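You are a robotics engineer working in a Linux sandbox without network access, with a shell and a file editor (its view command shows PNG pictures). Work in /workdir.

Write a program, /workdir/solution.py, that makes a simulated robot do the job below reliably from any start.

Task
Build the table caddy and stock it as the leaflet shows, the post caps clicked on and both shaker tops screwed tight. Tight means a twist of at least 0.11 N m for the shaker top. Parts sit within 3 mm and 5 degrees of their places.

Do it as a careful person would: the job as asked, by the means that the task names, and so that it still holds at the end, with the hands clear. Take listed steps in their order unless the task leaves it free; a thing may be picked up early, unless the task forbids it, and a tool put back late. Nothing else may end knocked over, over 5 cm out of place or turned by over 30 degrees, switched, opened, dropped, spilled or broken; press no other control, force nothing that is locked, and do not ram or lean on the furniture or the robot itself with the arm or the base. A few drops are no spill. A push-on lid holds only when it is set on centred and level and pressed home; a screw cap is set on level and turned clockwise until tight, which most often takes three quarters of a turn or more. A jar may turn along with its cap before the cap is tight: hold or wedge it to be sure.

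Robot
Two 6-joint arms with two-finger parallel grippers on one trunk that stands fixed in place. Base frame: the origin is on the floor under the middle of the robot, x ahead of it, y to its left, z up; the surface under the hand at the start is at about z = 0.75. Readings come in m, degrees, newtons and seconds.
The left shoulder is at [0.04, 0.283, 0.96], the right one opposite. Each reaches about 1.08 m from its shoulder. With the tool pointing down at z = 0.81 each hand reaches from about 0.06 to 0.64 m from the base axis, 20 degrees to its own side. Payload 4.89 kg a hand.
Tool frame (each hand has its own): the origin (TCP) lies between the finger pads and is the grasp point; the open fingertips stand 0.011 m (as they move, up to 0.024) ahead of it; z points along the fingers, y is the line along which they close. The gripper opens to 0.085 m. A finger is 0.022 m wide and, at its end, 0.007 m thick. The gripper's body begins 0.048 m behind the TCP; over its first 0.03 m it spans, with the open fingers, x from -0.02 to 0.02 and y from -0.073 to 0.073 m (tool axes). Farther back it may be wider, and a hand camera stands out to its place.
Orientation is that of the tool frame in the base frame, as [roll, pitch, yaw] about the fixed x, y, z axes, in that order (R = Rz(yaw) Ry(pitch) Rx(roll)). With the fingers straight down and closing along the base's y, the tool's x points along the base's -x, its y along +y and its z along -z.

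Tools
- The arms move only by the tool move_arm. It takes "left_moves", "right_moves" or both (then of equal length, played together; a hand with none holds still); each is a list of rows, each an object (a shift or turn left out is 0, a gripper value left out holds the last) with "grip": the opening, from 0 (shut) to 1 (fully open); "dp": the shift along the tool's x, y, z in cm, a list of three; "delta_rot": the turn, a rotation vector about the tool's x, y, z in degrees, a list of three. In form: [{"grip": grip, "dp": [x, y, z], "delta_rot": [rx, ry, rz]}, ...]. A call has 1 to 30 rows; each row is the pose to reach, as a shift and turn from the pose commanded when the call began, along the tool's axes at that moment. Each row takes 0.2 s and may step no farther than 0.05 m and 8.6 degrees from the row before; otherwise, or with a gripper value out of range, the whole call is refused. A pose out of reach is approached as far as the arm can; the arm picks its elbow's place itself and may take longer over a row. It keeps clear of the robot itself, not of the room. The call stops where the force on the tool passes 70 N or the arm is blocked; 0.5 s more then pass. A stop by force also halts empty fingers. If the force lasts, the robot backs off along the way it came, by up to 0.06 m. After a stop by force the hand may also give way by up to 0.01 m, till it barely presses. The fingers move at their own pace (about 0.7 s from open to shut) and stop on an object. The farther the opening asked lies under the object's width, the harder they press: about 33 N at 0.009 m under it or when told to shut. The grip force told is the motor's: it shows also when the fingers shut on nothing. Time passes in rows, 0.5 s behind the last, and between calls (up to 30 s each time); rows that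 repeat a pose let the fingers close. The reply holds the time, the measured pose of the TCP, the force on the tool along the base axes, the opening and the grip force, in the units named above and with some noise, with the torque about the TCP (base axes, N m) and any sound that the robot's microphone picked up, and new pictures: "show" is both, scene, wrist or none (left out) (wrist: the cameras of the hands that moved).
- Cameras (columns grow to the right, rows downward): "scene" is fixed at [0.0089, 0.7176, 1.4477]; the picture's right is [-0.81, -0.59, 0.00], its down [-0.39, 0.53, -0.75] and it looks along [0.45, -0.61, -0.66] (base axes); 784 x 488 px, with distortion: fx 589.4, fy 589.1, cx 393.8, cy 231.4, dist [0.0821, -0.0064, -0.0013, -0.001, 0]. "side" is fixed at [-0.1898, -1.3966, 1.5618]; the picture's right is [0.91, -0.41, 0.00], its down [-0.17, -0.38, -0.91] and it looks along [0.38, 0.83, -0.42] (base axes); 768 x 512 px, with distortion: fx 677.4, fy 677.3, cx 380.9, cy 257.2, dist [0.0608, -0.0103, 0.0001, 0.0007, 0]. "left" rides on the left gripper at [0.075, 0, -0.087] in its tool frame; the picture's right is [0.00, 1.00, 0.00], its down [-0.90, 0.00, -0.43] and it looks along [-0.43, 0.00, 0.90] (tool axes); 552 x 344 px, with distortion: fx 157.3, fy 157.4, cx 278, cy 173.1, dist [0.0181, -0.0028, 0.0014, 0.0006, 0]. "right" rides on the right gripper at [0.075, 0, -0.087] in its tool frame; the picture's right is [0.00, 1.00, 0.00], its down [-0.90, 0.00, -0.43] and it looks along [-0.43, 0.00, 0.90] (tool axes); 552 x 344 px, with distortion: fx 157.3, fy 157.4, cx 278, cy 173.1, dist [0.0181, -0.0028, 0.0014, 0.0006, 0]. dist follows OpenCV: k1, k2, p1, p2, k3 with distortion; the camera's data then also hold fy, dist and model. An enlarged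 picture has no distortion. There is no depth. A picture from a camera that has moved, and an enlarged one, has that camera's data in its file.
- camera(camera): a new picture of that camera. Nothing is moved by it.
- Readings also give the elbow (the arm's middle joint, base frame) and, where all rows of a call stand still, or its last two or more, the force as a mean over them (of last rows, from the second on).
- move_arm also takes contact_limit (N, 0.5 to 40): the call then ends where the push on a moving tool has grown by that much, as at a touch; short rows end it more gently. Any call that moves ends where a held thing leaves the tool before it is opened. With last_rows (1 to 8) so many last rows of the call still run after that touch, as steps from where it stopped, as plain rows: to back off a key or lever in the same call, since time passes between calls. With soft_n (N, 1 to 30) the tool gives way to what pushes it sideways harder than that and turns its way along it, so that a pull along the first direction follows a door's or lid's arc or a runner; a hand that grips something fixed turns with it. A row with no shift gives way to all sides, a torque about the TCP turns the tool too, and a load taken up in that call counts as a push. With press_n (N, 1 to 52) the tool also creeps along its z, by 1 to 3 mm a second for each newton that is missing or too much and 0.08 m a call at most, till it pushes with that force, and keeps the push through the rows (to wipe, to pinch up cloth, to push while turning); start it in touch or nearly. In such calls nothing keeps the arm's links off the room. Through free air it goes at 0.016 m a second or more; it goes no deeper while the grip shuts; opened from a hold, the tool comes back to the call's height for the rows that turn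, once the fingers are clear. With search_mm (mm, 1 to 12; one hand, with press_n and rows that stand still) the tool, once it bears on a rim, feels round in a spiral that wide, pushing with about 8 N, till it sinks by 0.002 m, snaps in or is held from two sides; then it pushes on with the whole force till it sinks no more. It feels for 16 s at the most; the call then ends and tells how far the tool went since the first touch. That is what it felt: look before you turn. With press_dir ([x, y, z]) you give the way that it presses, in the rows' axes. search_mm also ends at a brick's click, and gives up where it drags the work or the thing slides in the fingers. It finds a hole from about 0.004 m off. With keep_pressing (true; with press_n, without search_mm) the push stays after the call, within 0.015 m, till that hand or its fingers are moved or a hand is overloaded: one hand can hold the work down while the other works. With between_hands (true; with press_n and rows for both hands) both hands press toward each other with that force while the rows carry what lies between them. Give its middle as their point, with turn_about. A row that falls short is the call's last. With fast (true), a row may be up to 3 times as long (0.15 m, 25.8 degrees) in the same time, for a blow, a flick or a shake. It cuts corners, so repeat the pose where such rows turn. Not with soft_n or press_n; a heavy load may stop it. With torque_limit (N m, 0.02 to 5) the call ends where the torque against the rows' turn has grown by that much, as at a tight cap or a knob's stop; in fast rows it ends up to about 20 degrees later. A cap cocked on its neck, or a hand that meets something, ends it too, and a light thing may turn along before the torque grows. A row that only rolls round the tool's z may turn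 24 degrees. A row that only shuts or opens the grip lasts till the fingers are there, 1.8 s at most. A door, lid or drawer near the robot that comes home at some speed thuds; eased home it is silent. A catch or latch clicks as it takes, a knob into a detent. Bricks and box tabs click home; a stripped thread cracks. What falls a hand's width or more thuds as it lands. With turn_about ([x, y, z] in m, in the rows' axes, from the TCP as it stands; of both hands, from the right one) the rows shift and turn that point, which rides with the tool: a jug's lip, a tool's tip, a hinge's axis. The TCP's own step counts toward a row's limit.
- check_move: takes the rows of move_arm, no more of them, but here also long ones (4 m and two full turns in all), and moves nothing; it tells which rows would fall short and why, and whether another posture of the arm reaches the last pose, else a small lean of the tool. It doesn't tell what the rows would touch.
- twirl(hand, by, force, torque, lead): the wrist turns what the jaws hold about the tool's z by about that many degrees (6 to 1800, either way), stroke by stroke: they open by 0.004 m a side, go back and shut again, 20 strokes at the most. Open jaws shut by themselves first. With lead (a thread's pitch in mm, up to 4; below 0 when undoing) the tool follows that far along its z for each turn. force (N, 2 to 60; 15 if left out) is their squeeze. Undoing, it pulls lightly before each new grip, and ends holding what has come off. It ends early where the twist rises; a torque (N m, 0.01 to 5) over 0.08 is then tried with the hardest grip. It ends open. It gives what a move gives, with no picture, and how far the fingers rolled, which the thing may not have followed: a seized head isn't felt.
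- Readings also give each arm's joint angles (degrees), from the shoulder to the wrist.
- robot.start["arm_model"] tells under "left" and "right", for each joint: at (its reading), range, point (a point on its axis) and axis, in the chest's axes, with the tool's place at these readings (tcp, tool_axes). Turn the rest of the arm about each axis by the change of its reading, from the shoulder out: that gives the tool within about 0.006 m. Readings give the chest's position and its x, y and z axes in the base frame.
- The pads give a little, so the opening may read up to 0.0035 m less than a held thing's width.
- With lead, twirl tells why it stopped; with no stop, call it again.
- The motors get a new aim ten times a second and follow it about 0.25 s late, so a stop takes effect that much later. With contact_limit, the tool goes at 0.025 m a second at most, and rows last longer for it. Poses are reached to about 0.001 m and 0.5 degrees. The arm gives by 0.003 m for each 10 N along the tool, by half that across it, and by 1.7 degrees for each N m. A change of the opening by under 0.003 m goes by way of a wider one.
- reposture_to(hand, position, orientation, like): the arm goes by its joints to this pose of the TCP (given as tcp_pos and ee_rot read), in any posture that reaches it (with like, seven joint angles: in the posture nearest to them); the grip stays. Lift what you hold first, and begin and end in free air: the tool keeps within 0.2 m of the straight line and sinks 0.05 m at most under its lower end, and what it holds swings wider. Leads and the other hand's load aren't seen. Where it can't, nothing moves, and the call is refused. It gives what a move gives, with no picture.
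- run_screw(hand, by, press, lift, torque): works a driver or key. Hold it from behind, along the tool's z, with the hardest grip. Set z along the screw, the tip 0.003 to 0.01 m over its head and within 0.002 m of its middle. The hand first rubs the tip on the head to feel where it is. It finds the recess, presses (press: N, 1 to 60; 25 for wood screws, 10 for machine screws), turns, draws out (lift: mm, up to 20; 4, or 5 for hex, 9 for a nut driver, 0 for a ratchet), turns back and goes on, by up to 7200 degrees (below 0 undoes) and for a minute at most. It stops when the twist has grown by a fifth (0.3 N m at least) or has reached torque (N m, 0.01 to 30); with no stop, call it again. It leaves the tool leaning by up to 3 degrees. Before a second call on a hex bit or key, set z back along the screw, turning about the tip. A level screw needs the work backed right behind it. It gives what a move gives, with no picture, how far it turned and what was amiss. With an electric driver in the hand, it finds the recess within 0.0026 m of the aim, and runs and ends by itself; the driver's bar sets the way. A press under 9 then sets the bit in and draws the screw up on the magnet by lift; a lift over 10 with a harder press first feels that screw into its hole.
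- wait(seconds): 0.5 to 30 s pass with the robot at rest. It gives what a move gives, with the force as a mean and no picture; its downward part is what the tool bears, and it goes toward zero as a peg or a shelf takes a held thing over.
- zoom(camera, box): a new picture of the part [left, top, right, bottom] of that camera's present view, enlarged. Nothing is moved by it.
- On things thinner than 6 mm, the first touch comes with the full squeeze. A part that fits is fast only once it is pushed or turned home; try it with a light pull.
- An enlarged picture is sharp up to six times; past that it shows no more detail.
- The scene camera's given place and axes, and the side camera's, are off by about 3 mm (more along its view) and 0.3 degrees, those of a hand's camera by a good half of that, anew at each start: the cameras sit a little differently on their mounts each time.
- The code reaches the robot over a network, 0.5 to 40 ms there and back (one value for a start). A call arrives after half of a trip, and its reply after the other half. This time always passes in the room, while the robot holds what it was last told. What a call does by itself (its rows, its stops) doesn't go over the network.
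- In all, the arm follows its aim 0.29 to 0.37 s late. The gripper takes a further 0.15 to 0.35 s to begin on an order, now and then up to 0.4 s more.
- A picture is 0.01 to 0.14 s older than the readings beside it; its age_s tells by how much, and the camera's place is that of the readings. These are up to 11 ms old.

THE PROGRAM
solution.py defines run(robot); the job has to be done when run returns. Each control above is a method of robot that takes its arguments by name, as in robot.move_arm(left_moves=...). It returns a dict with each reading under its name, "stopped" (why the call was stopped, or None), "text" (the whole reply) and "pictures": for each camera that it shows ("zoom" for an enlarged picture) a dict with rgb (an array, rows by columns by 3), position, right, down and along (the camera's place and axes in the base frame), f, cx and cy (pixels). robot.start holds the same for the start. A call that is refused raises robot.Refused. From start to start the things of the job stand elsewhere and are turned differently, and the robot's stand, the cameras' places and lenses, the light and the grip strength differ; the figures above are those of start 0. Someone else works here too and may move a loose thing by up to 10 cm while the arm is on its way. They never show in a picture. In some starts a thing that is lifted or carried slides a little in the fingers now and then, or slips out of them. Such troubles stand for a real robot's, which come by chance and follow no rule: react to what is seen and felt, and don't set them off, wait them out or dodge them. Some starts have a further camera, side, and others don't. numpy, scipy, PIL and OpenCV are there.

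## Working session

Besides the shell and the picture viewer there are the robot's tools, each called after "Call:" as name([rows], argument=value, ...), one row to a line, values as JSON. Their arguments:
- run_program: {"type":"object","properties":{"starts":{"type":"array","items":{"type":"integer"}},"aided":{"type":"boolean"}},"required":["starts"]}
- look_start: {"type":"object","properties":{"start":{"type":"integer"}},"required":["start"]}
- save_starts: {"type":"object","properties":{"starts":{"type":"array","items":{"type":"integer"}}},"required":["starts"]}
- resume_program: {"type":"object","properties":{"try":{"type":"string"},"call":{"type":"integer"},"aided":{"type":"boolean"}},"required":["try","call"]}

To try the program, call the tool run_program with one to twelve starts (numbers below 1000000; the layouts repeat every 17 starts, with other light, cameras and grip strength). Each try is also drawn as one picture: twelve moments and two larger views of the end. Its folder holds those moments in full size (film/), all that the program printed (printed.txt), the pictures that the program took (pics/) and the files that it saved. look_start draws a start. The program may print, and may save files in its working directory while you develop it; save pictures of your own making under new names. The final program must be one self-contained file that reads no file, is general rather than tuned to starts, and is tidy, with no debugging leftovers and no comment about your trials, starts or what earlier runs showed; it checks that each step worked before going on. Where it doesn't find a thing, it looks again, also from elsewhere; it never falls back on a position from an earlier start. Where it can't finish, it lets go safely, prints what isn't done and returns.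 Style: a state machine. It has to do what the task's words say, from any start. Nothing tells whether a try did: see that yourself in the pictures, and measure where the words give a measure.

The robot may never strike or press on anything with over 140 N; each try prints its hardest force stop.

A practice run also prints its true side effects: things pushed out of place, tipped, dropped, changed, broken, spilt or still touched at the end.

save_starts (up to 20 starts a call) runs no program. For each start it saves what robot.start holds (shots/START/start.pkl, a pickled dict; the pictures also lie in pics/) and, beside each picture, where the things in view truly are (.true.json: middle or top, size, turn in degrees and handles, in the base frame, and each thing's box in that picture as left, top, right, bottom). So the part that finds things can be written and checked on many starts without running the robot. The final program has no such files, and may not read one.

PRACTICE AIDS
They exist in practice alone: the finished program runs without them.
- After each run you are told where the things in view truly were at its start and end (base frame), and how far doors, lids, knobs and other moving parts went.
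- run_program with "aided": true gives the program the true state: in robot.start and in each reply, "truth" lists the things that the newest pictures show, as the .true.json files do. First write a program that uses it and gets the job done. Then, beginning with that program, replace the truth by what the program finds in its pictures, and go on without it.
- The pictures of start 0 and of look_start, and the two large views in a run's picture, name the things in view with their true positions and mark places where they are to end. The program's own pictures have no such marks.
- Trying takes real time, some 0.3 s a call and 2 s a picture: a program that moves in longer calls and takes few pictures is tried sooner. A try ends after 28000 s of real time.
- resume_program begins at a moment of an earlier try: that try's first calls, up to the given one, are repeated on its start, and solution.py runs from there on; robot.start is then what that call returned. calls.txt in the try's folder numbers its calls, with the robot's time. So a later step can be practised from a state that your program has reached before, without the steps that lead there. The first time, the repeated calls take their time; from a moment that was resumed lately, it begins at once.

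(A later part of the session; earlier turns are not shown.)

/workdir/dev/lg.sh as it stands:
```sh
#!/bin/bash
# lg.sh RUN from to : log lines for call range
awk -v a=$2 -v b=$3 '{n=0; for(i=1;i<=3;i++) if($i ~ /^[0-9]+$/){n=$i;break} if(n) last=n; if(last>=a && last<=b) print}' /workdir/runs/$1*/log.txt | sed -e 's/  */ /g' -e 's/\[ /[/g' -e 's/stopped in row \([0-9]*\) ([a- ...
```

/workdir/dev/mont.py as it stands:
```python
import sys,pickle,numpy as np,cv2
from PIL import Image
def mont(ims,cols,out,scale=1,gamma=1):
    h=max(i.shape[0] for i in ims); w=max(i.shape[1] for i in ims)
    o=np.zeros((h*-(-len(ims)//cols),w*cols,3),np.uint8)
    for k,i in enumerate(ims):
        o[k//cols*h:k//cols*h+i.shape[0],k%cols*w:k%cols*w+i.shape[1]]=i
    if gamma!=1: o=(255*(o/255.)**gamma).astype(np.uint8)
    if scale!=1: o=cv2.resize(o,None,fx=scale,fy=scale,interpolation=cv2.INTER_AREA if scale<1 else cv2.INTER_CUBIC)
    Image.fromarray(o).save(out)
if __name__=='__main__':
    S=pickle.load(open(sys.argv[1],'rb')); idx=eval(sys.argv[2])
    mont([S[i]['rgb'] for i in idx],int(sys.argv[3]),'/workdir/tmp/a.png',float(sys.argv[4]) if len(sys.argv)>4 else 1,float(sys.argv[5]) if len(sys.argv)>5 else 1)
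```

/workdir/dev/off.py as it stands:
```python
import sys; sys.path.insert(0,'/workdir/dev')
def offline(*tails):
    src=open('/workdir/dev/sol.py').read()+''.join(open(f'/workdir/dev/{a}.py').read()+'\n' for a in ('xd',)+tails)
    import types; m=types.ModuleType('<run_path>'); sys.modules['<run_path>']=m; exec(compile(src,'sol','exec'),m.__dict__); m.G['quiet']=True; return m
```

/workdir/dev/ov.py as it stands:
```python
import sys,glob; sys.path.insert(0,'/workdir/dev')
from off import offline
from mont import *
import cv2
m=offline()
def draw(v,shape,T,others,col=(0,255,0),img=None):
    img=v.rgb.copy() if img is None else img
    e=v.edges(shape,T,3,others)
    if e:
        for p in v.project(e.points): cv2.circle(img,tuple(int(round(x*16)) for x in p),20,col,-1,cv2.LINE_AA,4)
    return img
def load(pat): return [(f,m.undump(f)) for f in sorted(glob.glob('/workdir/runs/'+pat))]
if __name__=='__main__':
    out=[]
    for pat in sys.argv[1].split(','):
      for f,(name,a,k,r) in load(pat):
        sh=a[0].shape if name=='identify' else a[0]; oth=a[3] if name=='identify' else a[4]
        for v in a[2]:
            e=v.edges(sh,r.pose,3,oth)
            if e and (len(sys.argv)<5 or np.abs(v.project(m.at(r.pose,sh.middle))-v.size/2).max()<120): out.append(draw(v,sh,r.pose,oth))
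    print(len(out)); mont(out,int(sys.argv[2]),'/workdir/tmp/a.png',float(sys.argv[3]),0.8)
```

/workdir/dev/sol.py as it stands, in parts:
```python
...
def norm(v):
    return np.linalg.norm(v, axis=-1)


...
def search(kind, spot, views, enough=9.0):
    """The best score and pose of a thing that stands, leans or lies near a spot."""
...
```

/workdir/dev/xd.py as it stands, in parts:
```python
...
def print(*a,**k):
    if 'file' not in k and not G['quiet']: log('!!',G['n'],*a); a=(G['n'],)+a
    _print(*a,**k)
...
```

```bash
cd /workdir && dev/lg.sh 045_start73 468 540 190
```

```text
 468 685.9 l 1 w10 True [596.1 109.8 824.6] err [0.7 0.5 2.2] [-0.2 0.2 -0. ] F=[0. -0.6 0. ] M=[0. 0.03 0. ] w=10.0 
 469 689.1 l 12 True [607.7 68.4 940. ] err [0.4 0.4 -0.8] [-0.2 0.2 -0. ] F=[0.7 0.7 -0.4] M=[-0.01 0. 0.02] w=10.0 
== 469 choose 689s real 740 cpu 79 divider
== 469 inspect 689s real 740 cpu 79 
 470 691.2 l 6 True [600.5 -50.6 1004.7] err [1. 0.6 0.2] [-0.1 0.1 -0.1] F=[-0.3 0. 0.2] M=[-0.02 0. 0. ] w=10.0 
 473 693.7 l 8 True [638.9 199.6 1027.6] err [-0.2 -0.1 0.6] [-0.1 -0.3 0. ] F=[0.6 -0.1 -0.6] M=[-0.04 0.01 0.01] w=10.0 
 > 475 refit_base BASE sup 0.51 n 1078 d=(0.0 -0.0 -0.1) r=(0.0 0.0 0.1) (532.9 118.2 749.9) yaw -164.6 tilt 0.0 
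 > 475 examine DIVIDER sup 0.85 n 125 d=(1.1 -0.4 -1.1) r=(-0.0 -0.0 -0.3) (476.5 101.5 766.7) yaw -74.9 tilt 0.0 
 > 475 examine DIVIDER sup 0.80 n 254 d=(-0.0 -0.4 -0.7) r=(-0.1 0.0 -0.2) (589.0 133.6 767.1) yaw -74.8 tilt 0.0 
== 475 choose 694s real 745 cpu 80 
== 475 take 694s real 745 cpu 80 post cap
 > seize post cap right cost 3.1 open 38 tool (389.9 -149.5 784.3) yaw 154.8 tilt 166.9 grasp (0.0 0.0 30.7) yaw 180.0 tilt 180.0
 476 697.0 r 8 w38 True [400.1 -154.6 853.2] err [-4.5 0.8 0.7] [-0.3 0.2 -0. ] F=[0.7 -0.2 0.2] M=[0. -0.02 0.01] w=37.6 
 > 477 still_there CAP sup 0.35 n 64 d=(0.2 0.0 -0.0) r=(0.1 0.6 2.7) (383.4 -146.7 754.5) yaw 82.3 tilt 13.1 
 478 701.3 r 18 contact=4 True [388.5 -148.6 784.8] err [-1.4 0.9 0.5] [-0.3 0.2 -0. ] F=[-0.2 0.7 0.6] M=[-0.01 -0.01 0. ] w=37.6 
 479 702.3 r 1 True [388.5 -148.7 784.7] err [-1.4 0.8 0.4] [-0.3 0.2 -0. ] F=[-0.1 0. 1. ] M=[-0.02 0. 0. ] w=37.6 
 480 703.2 r 1 True [388.5 -148.7 784.7] err [-1.4 0.8 0.4] [-0.3 0.2 -0. ] F=[-0.2 -0.9 -0.2] M=[-0.02 -0.01 0.02] w=37.6 
 481 704.1 r 1 True [389.2 -149.8 784.5] err [-0.7 -0.3 0.2] [0.3 -0. -0.1] F=[0.3 -1. -0.3] M=[-0.02 0.04 0. ] w=37.6 
 482 705.6 r 1 w0 True [389.2 -149.8 785. ] err [-0.4 -0.2 0.6] [0.2 0.1 0.1] F=[-0.7 0. 2.2] M=[0.02 0. 0.05] w=24.0 
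 483 707.4 r 5 True [388.4 -149.5 826.1] err [-1.2 0.1 -0.3] [0.2 -0. -0. ] F=[0. -0.3 1. ] M=[-0.04 0.03 0. ] w=24.0 
== 483 carry 707s real 755 cpu 81 post cap
 484 710.3 l 10 True [378.3 549.1 1100.6] err [-1.7 -0.9 0.6] [-0.1 -0.3 0.1] F=[0.1 -0.5 0. ] M=[-0.03 -0.03 0. ] w=10.0 
 485 715.6 r 21 True [626.6 201.6 889.9] err [-1.2 1.1 -0.2] [0. 0. -0.1] F=[0.1 -0.1 -0.1] M=[-0.03 -0.01 0.01] w=24.0 
== 485 fit 716s real 762 cpu 81 post cap
 > 486 still_there BASE sup 0.56 n 162 d=(0.0 0.5 0.0) r=(0.0 0.1 -0.0) (533.0 117.7 749.9) yaw -164.6 tilt 0.1 
 > 487 refit_load CAP sup 0.46 n 55 d=(-1.0 -0.3 1.8) r=(-0.0 -6.0 0.0) (626.6 201.2 860.5) yaw 45.3 tilt 6.0 
== 487 carry 716s real 763 cpu 81 post cap
 488 718.8 r 10 True [629.4 204.4 887.5] err [0.4 0.1 -0.6] [-0.1 0. -0.2] F=[0. 0.6 -0.1] M=[0.01 -0.04 0. ] w=24.0 
== 488 fit 719s real 766 cpu 82 post cap
 > 489 still_there BASE sup 0.61 n 117 d=(0.1 -0.0 0.0) r=(0.0 -0.0 -0.2) (532.9 118.1 749.9) yaw -164.8 tilt 0.0 
 > 490 refit_load CAP sup 0.48 n 56 d=(5.6 -1.1 -13.6) r=(0.0 0.1 -2.0) (631.2 206.2 844.7) yaw 73.2 tilt 0.2 
 491 720.1 r 2 True [627.1 199.4 887.3] err [0.6 0.4 -0.8] [-0.3 0.1 -0.1] F=[0.3 -0.7 0.3] M=[0. 0.02 0.01] w=24.0 
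 492 721.4 r 3 contact=4 True [627.1 199.5 879.7] err [0.6 0.5 -0.3] [-0.3 0.1 -0.1] F=[0.1 0.2 -0.7] M=[-0.01 -0.01 -0.05] w=24.0 
 493 722.4 r 1 True [627.1 199.2 878.5] err [0.6 0.2 -0.4] [-0.3 0.1 -0.1] F=[-0.7 0.2 0.2] M=[0.02 -0.03 0. ] w=24.0 
 494 723.3 r 1 True [626.6 198.2 877.9] err [0.1 -0.8 0.1] [-0.3 0.1 -0.1] F=[0.7 1. 0.1] M=[-0.01 0. -0.01] w=24.0 
 495 724.6 r 3 True [626.5 198.3 876.7] err [-0. -0.7 0. ] [0.5 -0.2 -0.1] F=[1.1 -0.6 0. ] M=[0. -0.01 0.02] w=24.0 
 496 727.5 r 11 contact=25 True [627.2 198.6 859.5] err [0.7 -0.4 3.8] [-0.1 0. -0.2] F=[1.3 -3.2 9.5] M=[-0.17 -0.03 -0.03] w=24.0 
 497 728.9 r 3 contact=35 True [627.4 198.7 859.1] err [0.9 -0.3 7.4] [0.1 -0.2 -0.2] F=[3.1 -2.2 15. ] M=[-0.17 -0.03 -0.02] w=24.0 
!! 497 Trouble: the post cap did not click on.
== 497 recover 729s real 775 cpu 82 post cap
 498 730.2 l 1 w16 True [378.8 549.3 1100.9] err [-0.3 -0.3 0.9] [-0.1 0.2 -0.1] F=[0.2 -0.5 -0.5] M=[0. -0.02 -0.01] w=16.2 
 499 731.4 l 2 True [378.7 549.3 1100.9] err [-0.4 -0.3 0.9] [-0.1 0.2 -0.1] F=[-0.1 0.3 -0.1] M=[0.02 0.01 -0.01] w=16.2 
 500 732.3 r 1 w0 True [628.1 198.5 858.4] err [1.6 -0.5 6.7] [0. -0.3 -0.1] F=[3.8 -2.9 14. ] M=[-0.18 -0.1 0.02] w=24.0 
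 501 734.5 r 7 True [626.6 199.2 917.6] err [0.1 0.2 -0.1] [0.1 0.2 -0.1] F=[0.4 -1. -0.4] M=[-0.02 0. -0.02] w=24.0 
== 501 carry 734s real 781 cpu 82 post cap
 502 736.9 r 7 True [625.9 198.8 901.5] err [-0.6 -0.2 -0.2] [-0.3 -0. -0.1] F=[-0.2 0.1 -0.4] M=[0.01 0.02 0.01] w=24.0 
== 502 fit 737s real 783 cpu 82 post cap
 503 742.1 l 8 True [532.7 371.9 1066.2] err [-0.5 0.3 -0.5] [0.1 0.2 -0.1] F=[0.3 0.1 -0.5] M=[0.01 0. 0.01] w=16.2 
 > 505 refit_base BASE sup 0.50 n 371 d=(-0.0 -0.7 0.0) r=(-0.0 -0.0 0.1) (532.8 118.8 749.9) yaw -164.5 tilt 0.0 
 > 507 refit_load CAP sup 0.23 n 102 d=(0.2 0.1 0.4) r=(0.1 -0.6 0.0) (627.7 200.8 859.1) yaw 75.4 tilt 0.3 
 508 743.6 r 2 True [626.5 200. 901.6] err [0.2 0.2 -0. ] [-0.3 -0. 0.3] F=[-0.9 -0.2 -0.4] M=[-0.01 0. -0.01] w=24.0 
 509 745.6 r 6 contact=4 True [626.5 200.1 880.2] err [0.2 0.3 0.2] [-0.3 -0. 0.3] F=[-0.1 0.8 -0.9] M=[-0.01 0. -0.03] w=24.0 
 510 746.5 r 1 True [626.4 200.3 878.9] err [0.1 0.5 0. ] [-0.3 -0. 0.3] F=[-0.7 -0.2 -0.2] M=[-0.01 0. 0.01] w=24.0 
 511 747.4 r 1 True [626.5 200. 877.9] err [0.2 0.2 0.1] [0.1 0.2 -0.2] F=[-0.4 0.6 0.1] M=[-0.04 -0.01 -0.02] w=24.0 
 512 748.7 r 3 True [626.6 200.1 876.9] err [0.3 0.3 0.2] [0.1 0.2 -0.2] F=[0.4 -0.3 1. ] M=[0.02 0. 0.05] w=24.0 
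 513 751.6 r 11 contact=25 True [627.8 199.1 859. ] err [1.5 -0.7 3.3] [0.1 -0.4 0.2] F=[3.2 -1.3 6.5] M=[-0.05 -0.05 -0.01] w=24.0 
 514 753.0 r 3 contact=35 True [628.1 199.1 858.6] err [1.8 -0.7 6.9] [0. -0.4 0.2] F=[1.7 -2.1 13.1] M=[-0.18 -0.03 -0.02] w=24.0 
!! 514 Trouble: the post cap did not click on.
== 514 recover 753s real 802 cpu 85 post cap
 515 754.1 l 1 w22 True [532.1 371.5 1066.6] err [-1. -0.1 -0.1] [0.1 0.1 0. ] F=[-0.5 -0.6 -0.5] M=[0.01 0.05 0.01] w=22.3 
 516 755.3 l 2 True [532.1 371.5 1066.6] err [-1. -0.1 -0.1] [0.1 0.1 0. ] F=[-0.6 -0.2 0.1] M=[0.01 0.01 0. ] w=22.3 
 517 756.2 r 1 w0 True [628.2 199.2 858.4] err [1.9 -0.6 6.7] [-0.1 -0.7 0.2] F=[3.8 -3.1 13.6] M=[-0.19 -0.12 -0.03] w=24.0 
 518 757.8 r 7 exc [626.6 199.5 884.6] err [0.3 -0.3 -33.1] [0.1 -0. 0.2] F=[-0.5 -0.1 0.2] M=[0. 0.01 0. ] w=0.0 STOP5 the held thing left the tool; the commanded pose is now the measured o
!! 518 Trouble: the post cap slipped out of the fingers.
== 518 recover 758s real 808 cpu 86 post cap
 519 759.1 l 1 w28 True [532.2 371.6 1066.6] err [-0.9 -0. -0.1] [0.1 0.1 -0.1] F=[0.6 0.9 1. ] M=[-0.01 0.02 -0.02] w=27.9 
 520 760.3 l 2 True [532.2 371.6 1066.6] err [-0.9 -0. -0.1] [0.1 0.1 -0.1] F=[-0.3 -0.5 -0.4] M=[-0.01 0.02 0.01] w=27.9 
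 521 761.8 r 1 w6 True [626.6 199.6 884.6] err [0. 0.1 0. ] [-0. -0.1 0. ] F=[0.1 0.3 0.3] M=[0. 0. 0.02] w=5.6 
 522 763.4 r 4 True [626.5 199.8 914.5] err [-0.1 0.3 -0.1] [-0. -0.1 0. ] F=[-0.4 0.4 -0.3] M=[-0.05 0.02 0.01] w=5.6 
== 522 take 763s real 811 cpu 86 post cap
 523 768.6 r 21 True [379.4 -551.5 1099.1] err [-0.6 -1.5 -0.9] [0. -0. 0.1] F=[0.7 -0.4 0.2] M=[0.05 0.02 -0.02] w=5.6 
 524 770.6 l 6 True [693.2 308.3 1064.5] err [-1.4 -1.2 -1.2] [-0. 0.1 0. ] F=[0.6 0.4 -0.8] M=[0.02 -0.01 0.01] w=27.9 
 526 772.7 l 6 True [791.6 209.3 1065.8] err [-0.8 -0.4 0.1] [-0. 0.1 0. ] F=[-0.4 -0.4 -0.8] M=[0. -0.04 0.02] w=27.9 
 > 527 study CAP sup 0.47 n 14 d=(-1.8 -0.1 -87.5) r=(-6.0 -1.4 14.4) (628.1 200.0 754.3) yaw 90.1 tilt 6.2 col 0.10
 528 778.3 l 21 True [626.6 74.6 1152.9] err [-0.8 -0.3 -0.1] [0.1 -0. -0.2] F=[0.1 0.1 -0.3] M=[-0.01 0.05 0.02] w=27.9 
 530 779.9 l 4 True [625.5 155.2 1151.6] err [-1.9 0.3 -1.4] [0.1 -0. -0.2] F=[0.6 -0.8 0.1] M=[0.01 0.04 -0.04] w=27.9 
 532 781.6 l 4 True [627.4 235.3 1152.9] err [0. 0.4 -0.1] [0.1 -0. -0.2] F=[0.2 0.4 -0.2] M=[0. 0. -0.01] w=27.9 
 534 783.3 l 4 True [628.1 314.9 1152.4] err [0.7 -0. -0.6] [0.1 -0. -0.2] F=[1. -0.2 -0.6] M=[0.01 0.02 0. ] w=27.9 
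 536 784.9 l 4 True [627.2 394.8 1152.9] err [-0.2 -0.1 -0.1] [0.1 -0. -0.2] F=[0. -0.3 -0.3] M=[0. -0.02 -0.01] w=27.9 
 538 786.6 l 4 True [625.9 475.2 1153.9] err [-1.5 0.3 0.9] [-0. 0. 0.1] F=[0.2 0.1 0.1] M=[0.02 0.01 0. ] w=27.9 
END 787s real 831 cpu 88 base (532.8 118.8 749.9) yaw -164.5 tilt 0.0
 final divider d=(1.1 -0.4 -1.1) r=(-0.0 -0.0 -0.3)
 final divider d=(-0.0 -0.4 -0.7) r=(-0.1 0.0 -0.2)
 final end board d=(-0.4 -0.1 0.0) r=(-0.1 -0.0 0.0)
 final end board d=(-0.4 -0.2 0.5) r=(0.2 -0.0 -0.1)
 final long board d=(-0.4 -0.3 -0.4) r=(-0.1 0.1 0.0)
 final long board d=(-0.3 0.2 -0.4) r=(-0.1 0.1 -0.1)
 final handle d=(-0.7 -0.6 -0.2) r=(0.0 0.1 -0.0)
```

```bash
cd /workdir && grep "study CAP" runs/045_start73/log.txt | cut -c1-150; python3 dev/ov.py "045_start73/rec/0477*,045_start73/rec/0487*,045_start73/rec/0490*,045_start73/rec/0507*,045_start73/rec/0527*,045_start73/rec/0*study_CAP*" 4 0.7
```

```text
 > 110 study CAP sup 0.73 n 126 d=(-1.6 -12.7 5.5) r=(-90.9 -7.7 -10.2) (680.3 -152.8 749.4) yaw 82.0 tilt 0.0 col 0.85
 > 122 study CAP sup 0.89 n 126 d=(0.3 -0.1 0.8) r=(-0.5 -1.2 73.8) (471.1 -174.1 757.8) yaw 133.5 tilt 0.0 col 0.90
 > 131 study CAP sup 0.88 n 126 d=(0.2 0.2 -0.3) r=(0.3 -0.2 -1.2) (479.9 -33.2 749.7) yaw 63.9 tilt 0.0 col 0.94
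 > 135 study CAP sup 0.43 n 122 d=(0.0 -0.9 0.6) r=(-7.0 -6.1 -49.5) (383.4 -147.0 754.5) yaw 79.6 tilt 13.1 col 0.93
 > 527 study CAP sup 0.47 n 14 d=(-1.8 -0.1 -87.5) r=(-6.0 -1.4 14.4) (628.1 200.0 754.3) yaw 90.1 tilt 6.2 col 0.10
17
```

View /workdir/tmp/a.png

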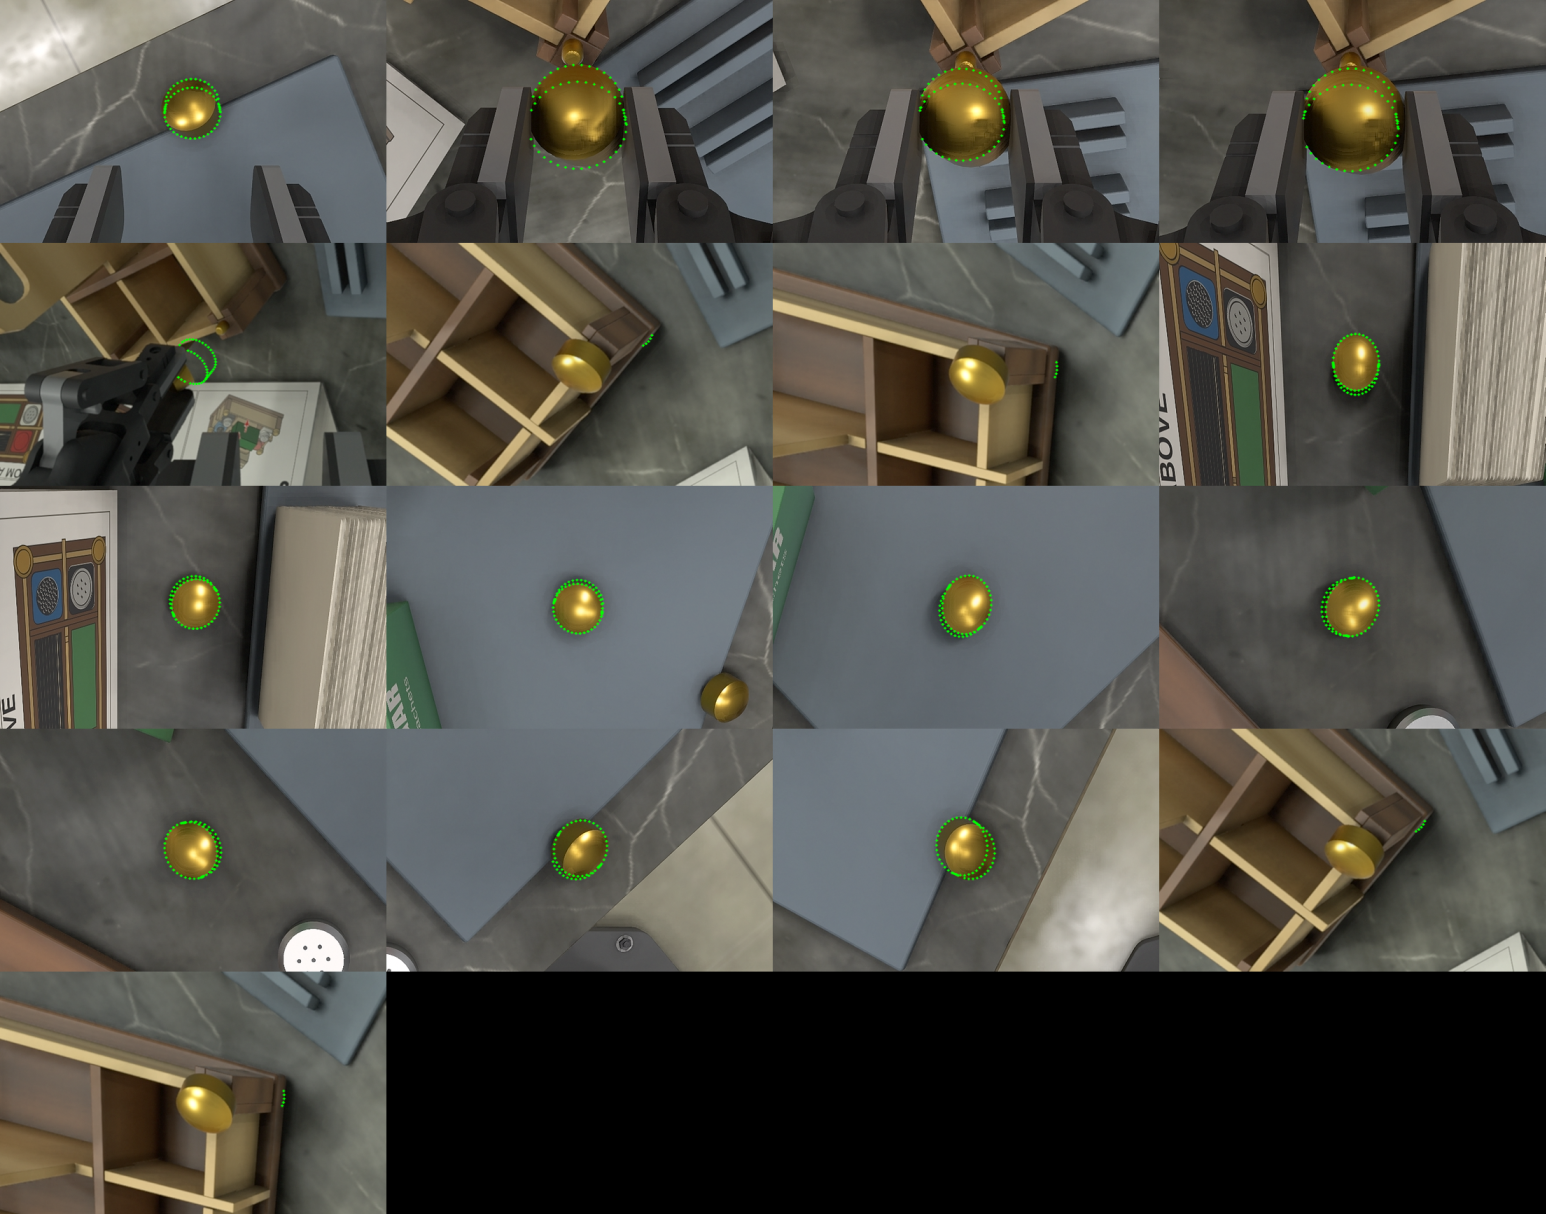

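```bash
cd /workdir && cat runs/04[345]_start*/log.txt | grep -E "^ > [0-9]+ (refit_load|still_there|refit_base|examine)" | python3 -c "
import sys,collections,re,numpy as np
D=collections.defaultdict(list)
for l in sys.stdin:
    t=l.split(); d=[float(x) for x in re.search(r'd=\((.*?)\)',l)[1].split()]; r=[float(x) for x in re.search(r'r=\((.*?)\)',l)[1].split()]
    D[t[2],t[3]].append((float(t[5]),int(t[7]),np.linalg.norm(d),np.hypot(r[0],r[1])))
for k in sorted(D):
    a=np.array(D[k]); print(*k,len(a),'sup',np.sort(a[:,0])[:7],'med %.2f'%np.median(a[:,0]),'n',np.sort(a[:,1])[[0,len(a)//10,len(a)//2]],'d',np.sort(a[:,2])[-4:].round(1),'r',np.sort(a[:,3])[-3:].round(1))
"; cat runs/04[345]_start*/log.txt | grep -E "contact=(3|6) " | awk '{print $5,$6}' | sort | uniq -c; cat runs/04[345]_start*/log.txt | grep -E "contact=(3|6) True" | sed 's/  */ /g' | cut -c1-130 | head -20
```

```text
examine CARTON 44 sup [0.66 0.73 0.74 0.75 0.75 0.76 0.77] med 0.81 n [ 70.  87. 147.] d [6.5 6.6 6.6 7.1] r [0.1 0.2 0.2]
examine CHILLI 13 sup [0.45 0.48 0.51 0.53 0.53 0.53 0.55] med 0.55 n [270. 278. 329.] d [1.6 1.7 1.7 1.8] r [0.1 0.2 0.2]
examine DIVIDER 50 sup [0.62 0.65 0.66 0.66 0.68 0.7  0.7 ] med 0.81 n [ 94. 109. 206.] d [1.7 1.7 1.9 2.8] r [0.2 0.3 0.3]
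examine END 26 sup [0.66 0.66 0.67 0.67 0.69 0.72 0.74] med 0.78 n [110. 126. 193.] d [0.9 0.9 1.  1.2] r [0.1 0.1 0.2]
examine HANDLE 13 sup [0.6  0.63 0.65 0.65 0.66 0.66 0.67] med 0.67 n [722. 769. 843.] d [0.9 0.9 1.1 1.5] r [0.1 0.1 0.2]
examine LONG 26 sup [0.74 0.79 0.79 0.81 0.81 0.81 0.82] med 0.88 n [339. 357. 484.] d [0.7 0.7 0.8 0.8] r [0.2 0.2 0.2]
examine PEPPER 31 sup [0.54 0.55 0.56 0.57 0.61 0.62 0.62] med 0.66 n [ 72.  96. 219.] d [1.4 1.6 1.7 2.2] r [0.1 0.1 0.1]
examine PICKS 13 sup [0.54 0.56 0.57 0.57 0.58 0.6  0.6 ] med 0.60 n [170. 174. 229.] d [2.2 2.2 2.4 2.6] r [0.1 0.1 0.1]
examine SALT 24 sup [0.61 0.72 0.74 0.74 0.74 0.75 0.77] med 0.79 n [125. 126. 344.] d [1.4 1.4 1.6 1.7] r [0.1 0.1 0.1]
examine SHAKER 46 sup [0.53 0.59 0.59 0.6  0.6  0.61 0.62] med 0.70 n [240. 256. 336.] d [1.7 1.8 2.7 3.1] r [0.1 0.1 0.2]
examine WAD 22 sup [0.49 0.53 0.54 0.54 0.55 0.55 0.56] med 0.59 n [207. 219. 232.] d [3.5 3.7 4.9 5.3] r [0.2 0.2 0.3]
refit_base BASE 287 sup [0.17 0.34 0.38 0.41 0.41 0.42 0.42] med 0.57 n [243. 337. 637.] d [2.5 3.  3.  3.4] r [0. 0. 0.]
refit_load CAP 52 sup [0.23 0.38 0.39 0.46 0.48 0.5  0.58] med 0.72 n [33. 45. 53.] d [ 2.6  2.6  3.2 14.7] r [ 7.4  7.6 11.6]
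refit_load CARTON 20 sup [0.14 0.14 0.16 0.17 0.19 0.2  0.53] med 0.59 n [ 77.  80. 175.] d [28.4 32.5 37.5 38.1] r [ 9.6 16.6 16.8]
refit_load CHILLI 16 sup [0.47 0.49 0.51 0.53 0.53 0.55 0.56] med 0.56 n [ 82. 108. 120.] d [1.1 1.3 2.9 2.9] r [1.5 1.6 2.5]
refit_load DIVIDER 26 sup [0.63 0.63 0.64 0.67 0.67 0.68 0.68] med 0.73 n [121. 125. 146.] d [1.  1.3 1.7 2. ] r [0.6 2.2 2.2]
refit_load END 26 sup [0.67 0.7  0.7  0.71 0.72 0.72 0.73] med 0.77 n [ 85.  87. 130.] d [1.3 1.3 1.4 1.5] r [0.4 0.4 0.4]
refit_load HANDLE 14 sup [0.65 0.71 0.72 0.74 0.74 0.75 0.75] med 0.75 n [392. 413. 443.] d [1.  1.1 1.7 5.7] r [0.3 0.5 0.9]
refit_load LONG 26 sup [0.72 0.76 0.79 0.8  0.8  0.8  0.8 ] med 0.84 n [141. 185. 202.] d [1.1 1.1 1.3 1.9] r [0.4 0.4 0.5]
refit_load PEPPER 14 sup [0.52 0.58 0.6  0.62 0.62 0.62 0.65] med 0.65 n [ 82. 135. 138.] d [0.9 0.9 1.  1.4] r [0.6 0.6 1. ]
refit_load PICKS 20 sup [0.52 0.55 0.56 0.58 0.59 0.6  0.61] med 0.65 n [ 95.  99. 103.] d [2.1 2.3 3.2 8.1] r [1.3 1.4 7. ]
refit_load SALT 12 sup [0.63 0.73 0.75 0.76 0.77 0.79 0.79] med 0.79 n [132. 132. 138.] d [0.8 0.9 1.  3.6] r [0.4 0.4 0.5]
refit_load TOP 30 sup [0.59 0.61 0.65 0.65 0.7  0.7  0.71] med 0.78 n [105. 111. 117.] d [0.9 0.9 1.3 1.7] r [1.3 1.6 3.9]
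refit_load WAD 10 sup [0.57 0.57 0.58 0.59 0.6  0.6  0.62] med 0.60 n [181. 199. 218.] d [0.8 1.  1.1 6.2] r [0.4 0.5 3.9]
still_there BASE 121 sup [0.29 0.35 0.37 0.38 0.39 0.39 0.39] med 0.55 n [ 10.  76. 130.] d [3.5 3.6 3.8 3.9] r [0.3 0.3 0.3]
still_there CAP 53 sup [0.3  0.35 0.37 0.43 0.55 0.61 0.75] med 0.87 n [10. 37. 63.] d [0.5 0.5 0.6 3.3] r [0.1 0.4 0.6]
still_there CARTON 15 sup [0.3  0.72 0.76 0.78 0.78 0.79 0.79] med 0.79 n [23. 23. 66.] d [1.1 1.2 1.9 7.5] r [0.1 0.1 0.2]
still_there CHILLI 15 sup [0.46 0.5  0.57 0.57 0.58 0.6  0.61] med 0.64 n [ 80. 132. 134.] d [0.5 0.6 0.6 0.7] r [0.2 0.2 0.3]
still_there DIVIDER 26 sup [0.63 0.65 0.65 0.66 0.66 0.66 0.68] med 0.77 n [43. 44. 48.] d [0.6 0.7 0.9 1.4] r [0.1 0.1 0.1]
still_there END 26 sup [0.81 0.81 0.81 0.82 0.83 0.85 0.85] med 0.89 n [63. 64. 68.] d [0.4 0.4 0.5 0.6] r [0.1 0.1 0.1]
still_there HANDLE 13 sup [0.68 0.73 0.73 0.75 0.78 0.79 0.81] med 0.81 n [ 83.  87. 115.] d [1.  1.1 1.2 1.4] r [0.4 0.4 0.4]
still_there LONG 26 sup [0.88 0.88 0.9  0.91 0.91 0.92 0.93] med 0.96 n [44. 44. 50.] d [0.4 0.4 0.6 0.6] r [0.1 0.1 0.2]
still_there PEPPER 13 sup [0.49 0.49 0.5  0.52 0.53 0.55 0.55] med 0.55 n [150. 153. 155.] d [0.6 0.7 0.7 0.8] r [0.2 0.2 0.3]
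still_there PICKS 14 sup [0.31 0.53 0.56 0.56 0.57 0.59 0.6 ] med 0.61 n [ 79.  90. 115.] d [0.6 0.7 0.7 1.5] r [0.1 0.3 0.4]
still_there SALT 14 sup [0.73 0.74 0.77 0.77 0.79 0.81 0.81] med 0.82 n [140. 152. 154.] d [0.5 0.5 0.7 0.7] r [0.1 0.1 0.2]
still_there SHAKER 16 sup [0.57 0.62 0.65 0.65 0.67 0.69 0.7 ] med 0.70 n [187. 188. 197.] d [0.5 0.6 0.6 0.8] r [0.1 0.1 0.1]
still_there TOP 31 sup [0.12 0.12 0.13 0.15 0.15 0.2  0.2 ] med 0.73 n [ 99. 127. 127.] d [2.4 2.6 2.8 3.2] r [2.5 3.6 4.1]
still_there WAD 10 sup [0.55 0.55 0.6  0.61 0.63 0.65 0.65] med 0.64 n [22. 74. 74.] d [1.  1.  1.  1.4] r [0.2 0.2 0.2]
    119 contact=3 False
      4 contact=3 True
     74 contact=6 False
     17 contact=6 True
 172 230.0 l 13 contact=6 True [667.7 84. 821.4] err [0.1 0.2 3.1] [ 0.1 -0.2 0. ] F=[ 1.1 -1.3 3.8] M=[-0.01 -0.08 0.07] w=5.2 
 249 365.5 l 13 contact=6 True [615.7 -29.9 822.8] err [0.1 0.3 2.1] [-0.2 -0. -0. ] F=[1.7 0. 2.5] M=[-0.01 0.03 0.03] w=4.4 
 327 471.8 l 6 contact=6 True [614.2 83. 898. ] err [ 0.2 -0. 2.1] [-0. -0.2 0.4] F=[0.3 0.8 2.3] M=[-0.07 0.01 -0.06] w=5.0 
 376 542.2 l 7 contact=6 True [638.1 25.3 824. ] err [-0.4 0.2 2.4] [ 0.1 -0. 0.3] F=[-0.7 1.2 5.2] M=[ 0.05 -0.02 0.02] w=5.0 
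 418 602.3 l 7 contact=6 True [586.5 140.8 824.4] err [-0.4 -1.1 2.4] [0.1 0. 0. ] F=[-0.3 -0.2 5. ] M=[0.04 0.03 0.02] w=4.9 
 563 847.5 r 2 contact=3 True [640.9 168. 847.6] err [-0.8 -0.3 0.7] [-0.2 0. -0.2] F=[ 0.9 0. -1.4] M=[-0.01 -0.01 -0.03] w=41.0 
 776 1255.4 l 2 contact=3 True [584.9 149.7 858.5] err [-1.1 0.3 1.1] [ 0.1 -0.1 -0.2] F=[ 0.7 -1.2 -0.9] M=[ 0.08 -0.01 -0.01] w=
 165 229.2 l 13 contact=6 True [402.1 -60. 822.6] err [0.4 0.2 1.9] [-0.2 -0.2 0.1] F=[-1.1 0.5 3.7] M=[ 0.06 -0.07 0.01] w=4.8 
 285 372.4 l 13 contact=6 True [646.3 177.8 822.5] err [ 0.3 -0.1 1.6] [ 0.1 0.3 -0. ] F=[1.2 0.1 2.6] M=[-0.12 -0.03 0.06] w=5.0 
 927 1463.5 r 2 contact=3 True [613.8 114. 872.2] err [ 0.1 -0.4 1.2] [ 0.2 0.3 -0.3] F=[ 0.4 -0.4 -0.2] M=[-0.05 0.02 -0.01] w=37
 166 226.5 l 13 contact=6 True [543. 97.3 823.2] err [-0.2 0.5 2. ] [-0. -0.1 0.1] F=[ 0.8 -0.1 3.4] M=[0.07 0.01 0.04] w=4.6 
 415 597.4 l 7 contact=6 True [463.3 155.5 824.5] err [0.1 0.2 1.8] [ 0. -0.1 -0. ] F=[-1. 0. 3.7] M=[0.05 0. 0.01] w=4.7 
 303 445.5 l 6 contact=6 True [484.9 136.4 898.5] err [-0.3 -0.3 1.6] [-0.3 -0. 0.1] F=[0.4 0.9 3.5] M=[0.08 0.1 0.03] w=4.7 
 264 381.6 l 13 contact=6 True [574.6 85.5 822.3] err [0.2 0.4 2.1] [ 0. -0.1 0.1] F=[-1.7 0.4 4.2] M=[ 0.03 0.04 -0.02] w=4.8 
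 358 537.1 l 7 contact=6 True [504.4 68.2 825. ] err [0.1 0.4 2.3] [-0.1 0.1 -0. ] F=[ 1.5 -0.4 5.3] M=[ 0.01 0.1 -0.03] w=5.0 
 533 833.3 r 2 contact=3 True [510. 210. 848.7] err [0.5 0.2 0.9] [-0.2 0.3 -0. ] F=[-1. -0.7 0.6] M=[-0.01 0.01 0. ] w=40.8 
 467 683.9 l 7 contact=6 True [596.1 109.8 824.6] err [0.7 0.5 2.2] [-0.2 0.2 -0. ] F=[-0.4 -0.3 4.8] M=[0.15 0.1 0.01] w=4.8 
 353 544.3 l 7 contact=6 True [472.8 66.6 825.2] err [ 0.4 -0.6 1.6] [-0. 0. -0.3] F=[0.2 0.4 3. ] M=[ 0.02 0.09 -0.01] w=4.8 
 239 336.3 l 13 contact=6 True [550.9 33.5 822.5] err [ 0.4 -0.2 2.2] [-0. -0.2 -0.1] F=[-0.1 1.3 4.2] M=[0.06 0.1 0. ] w=4.9 
 310 431.6 l 6 contact=6 True [551.6 147.9 899.1] err [0.5 0.3 1.8] [-0.1 -0.2 -0.1] F=[-0.3 -0.1 1.2] M=[-0.09 0.06 0.02] w=4.7 
```

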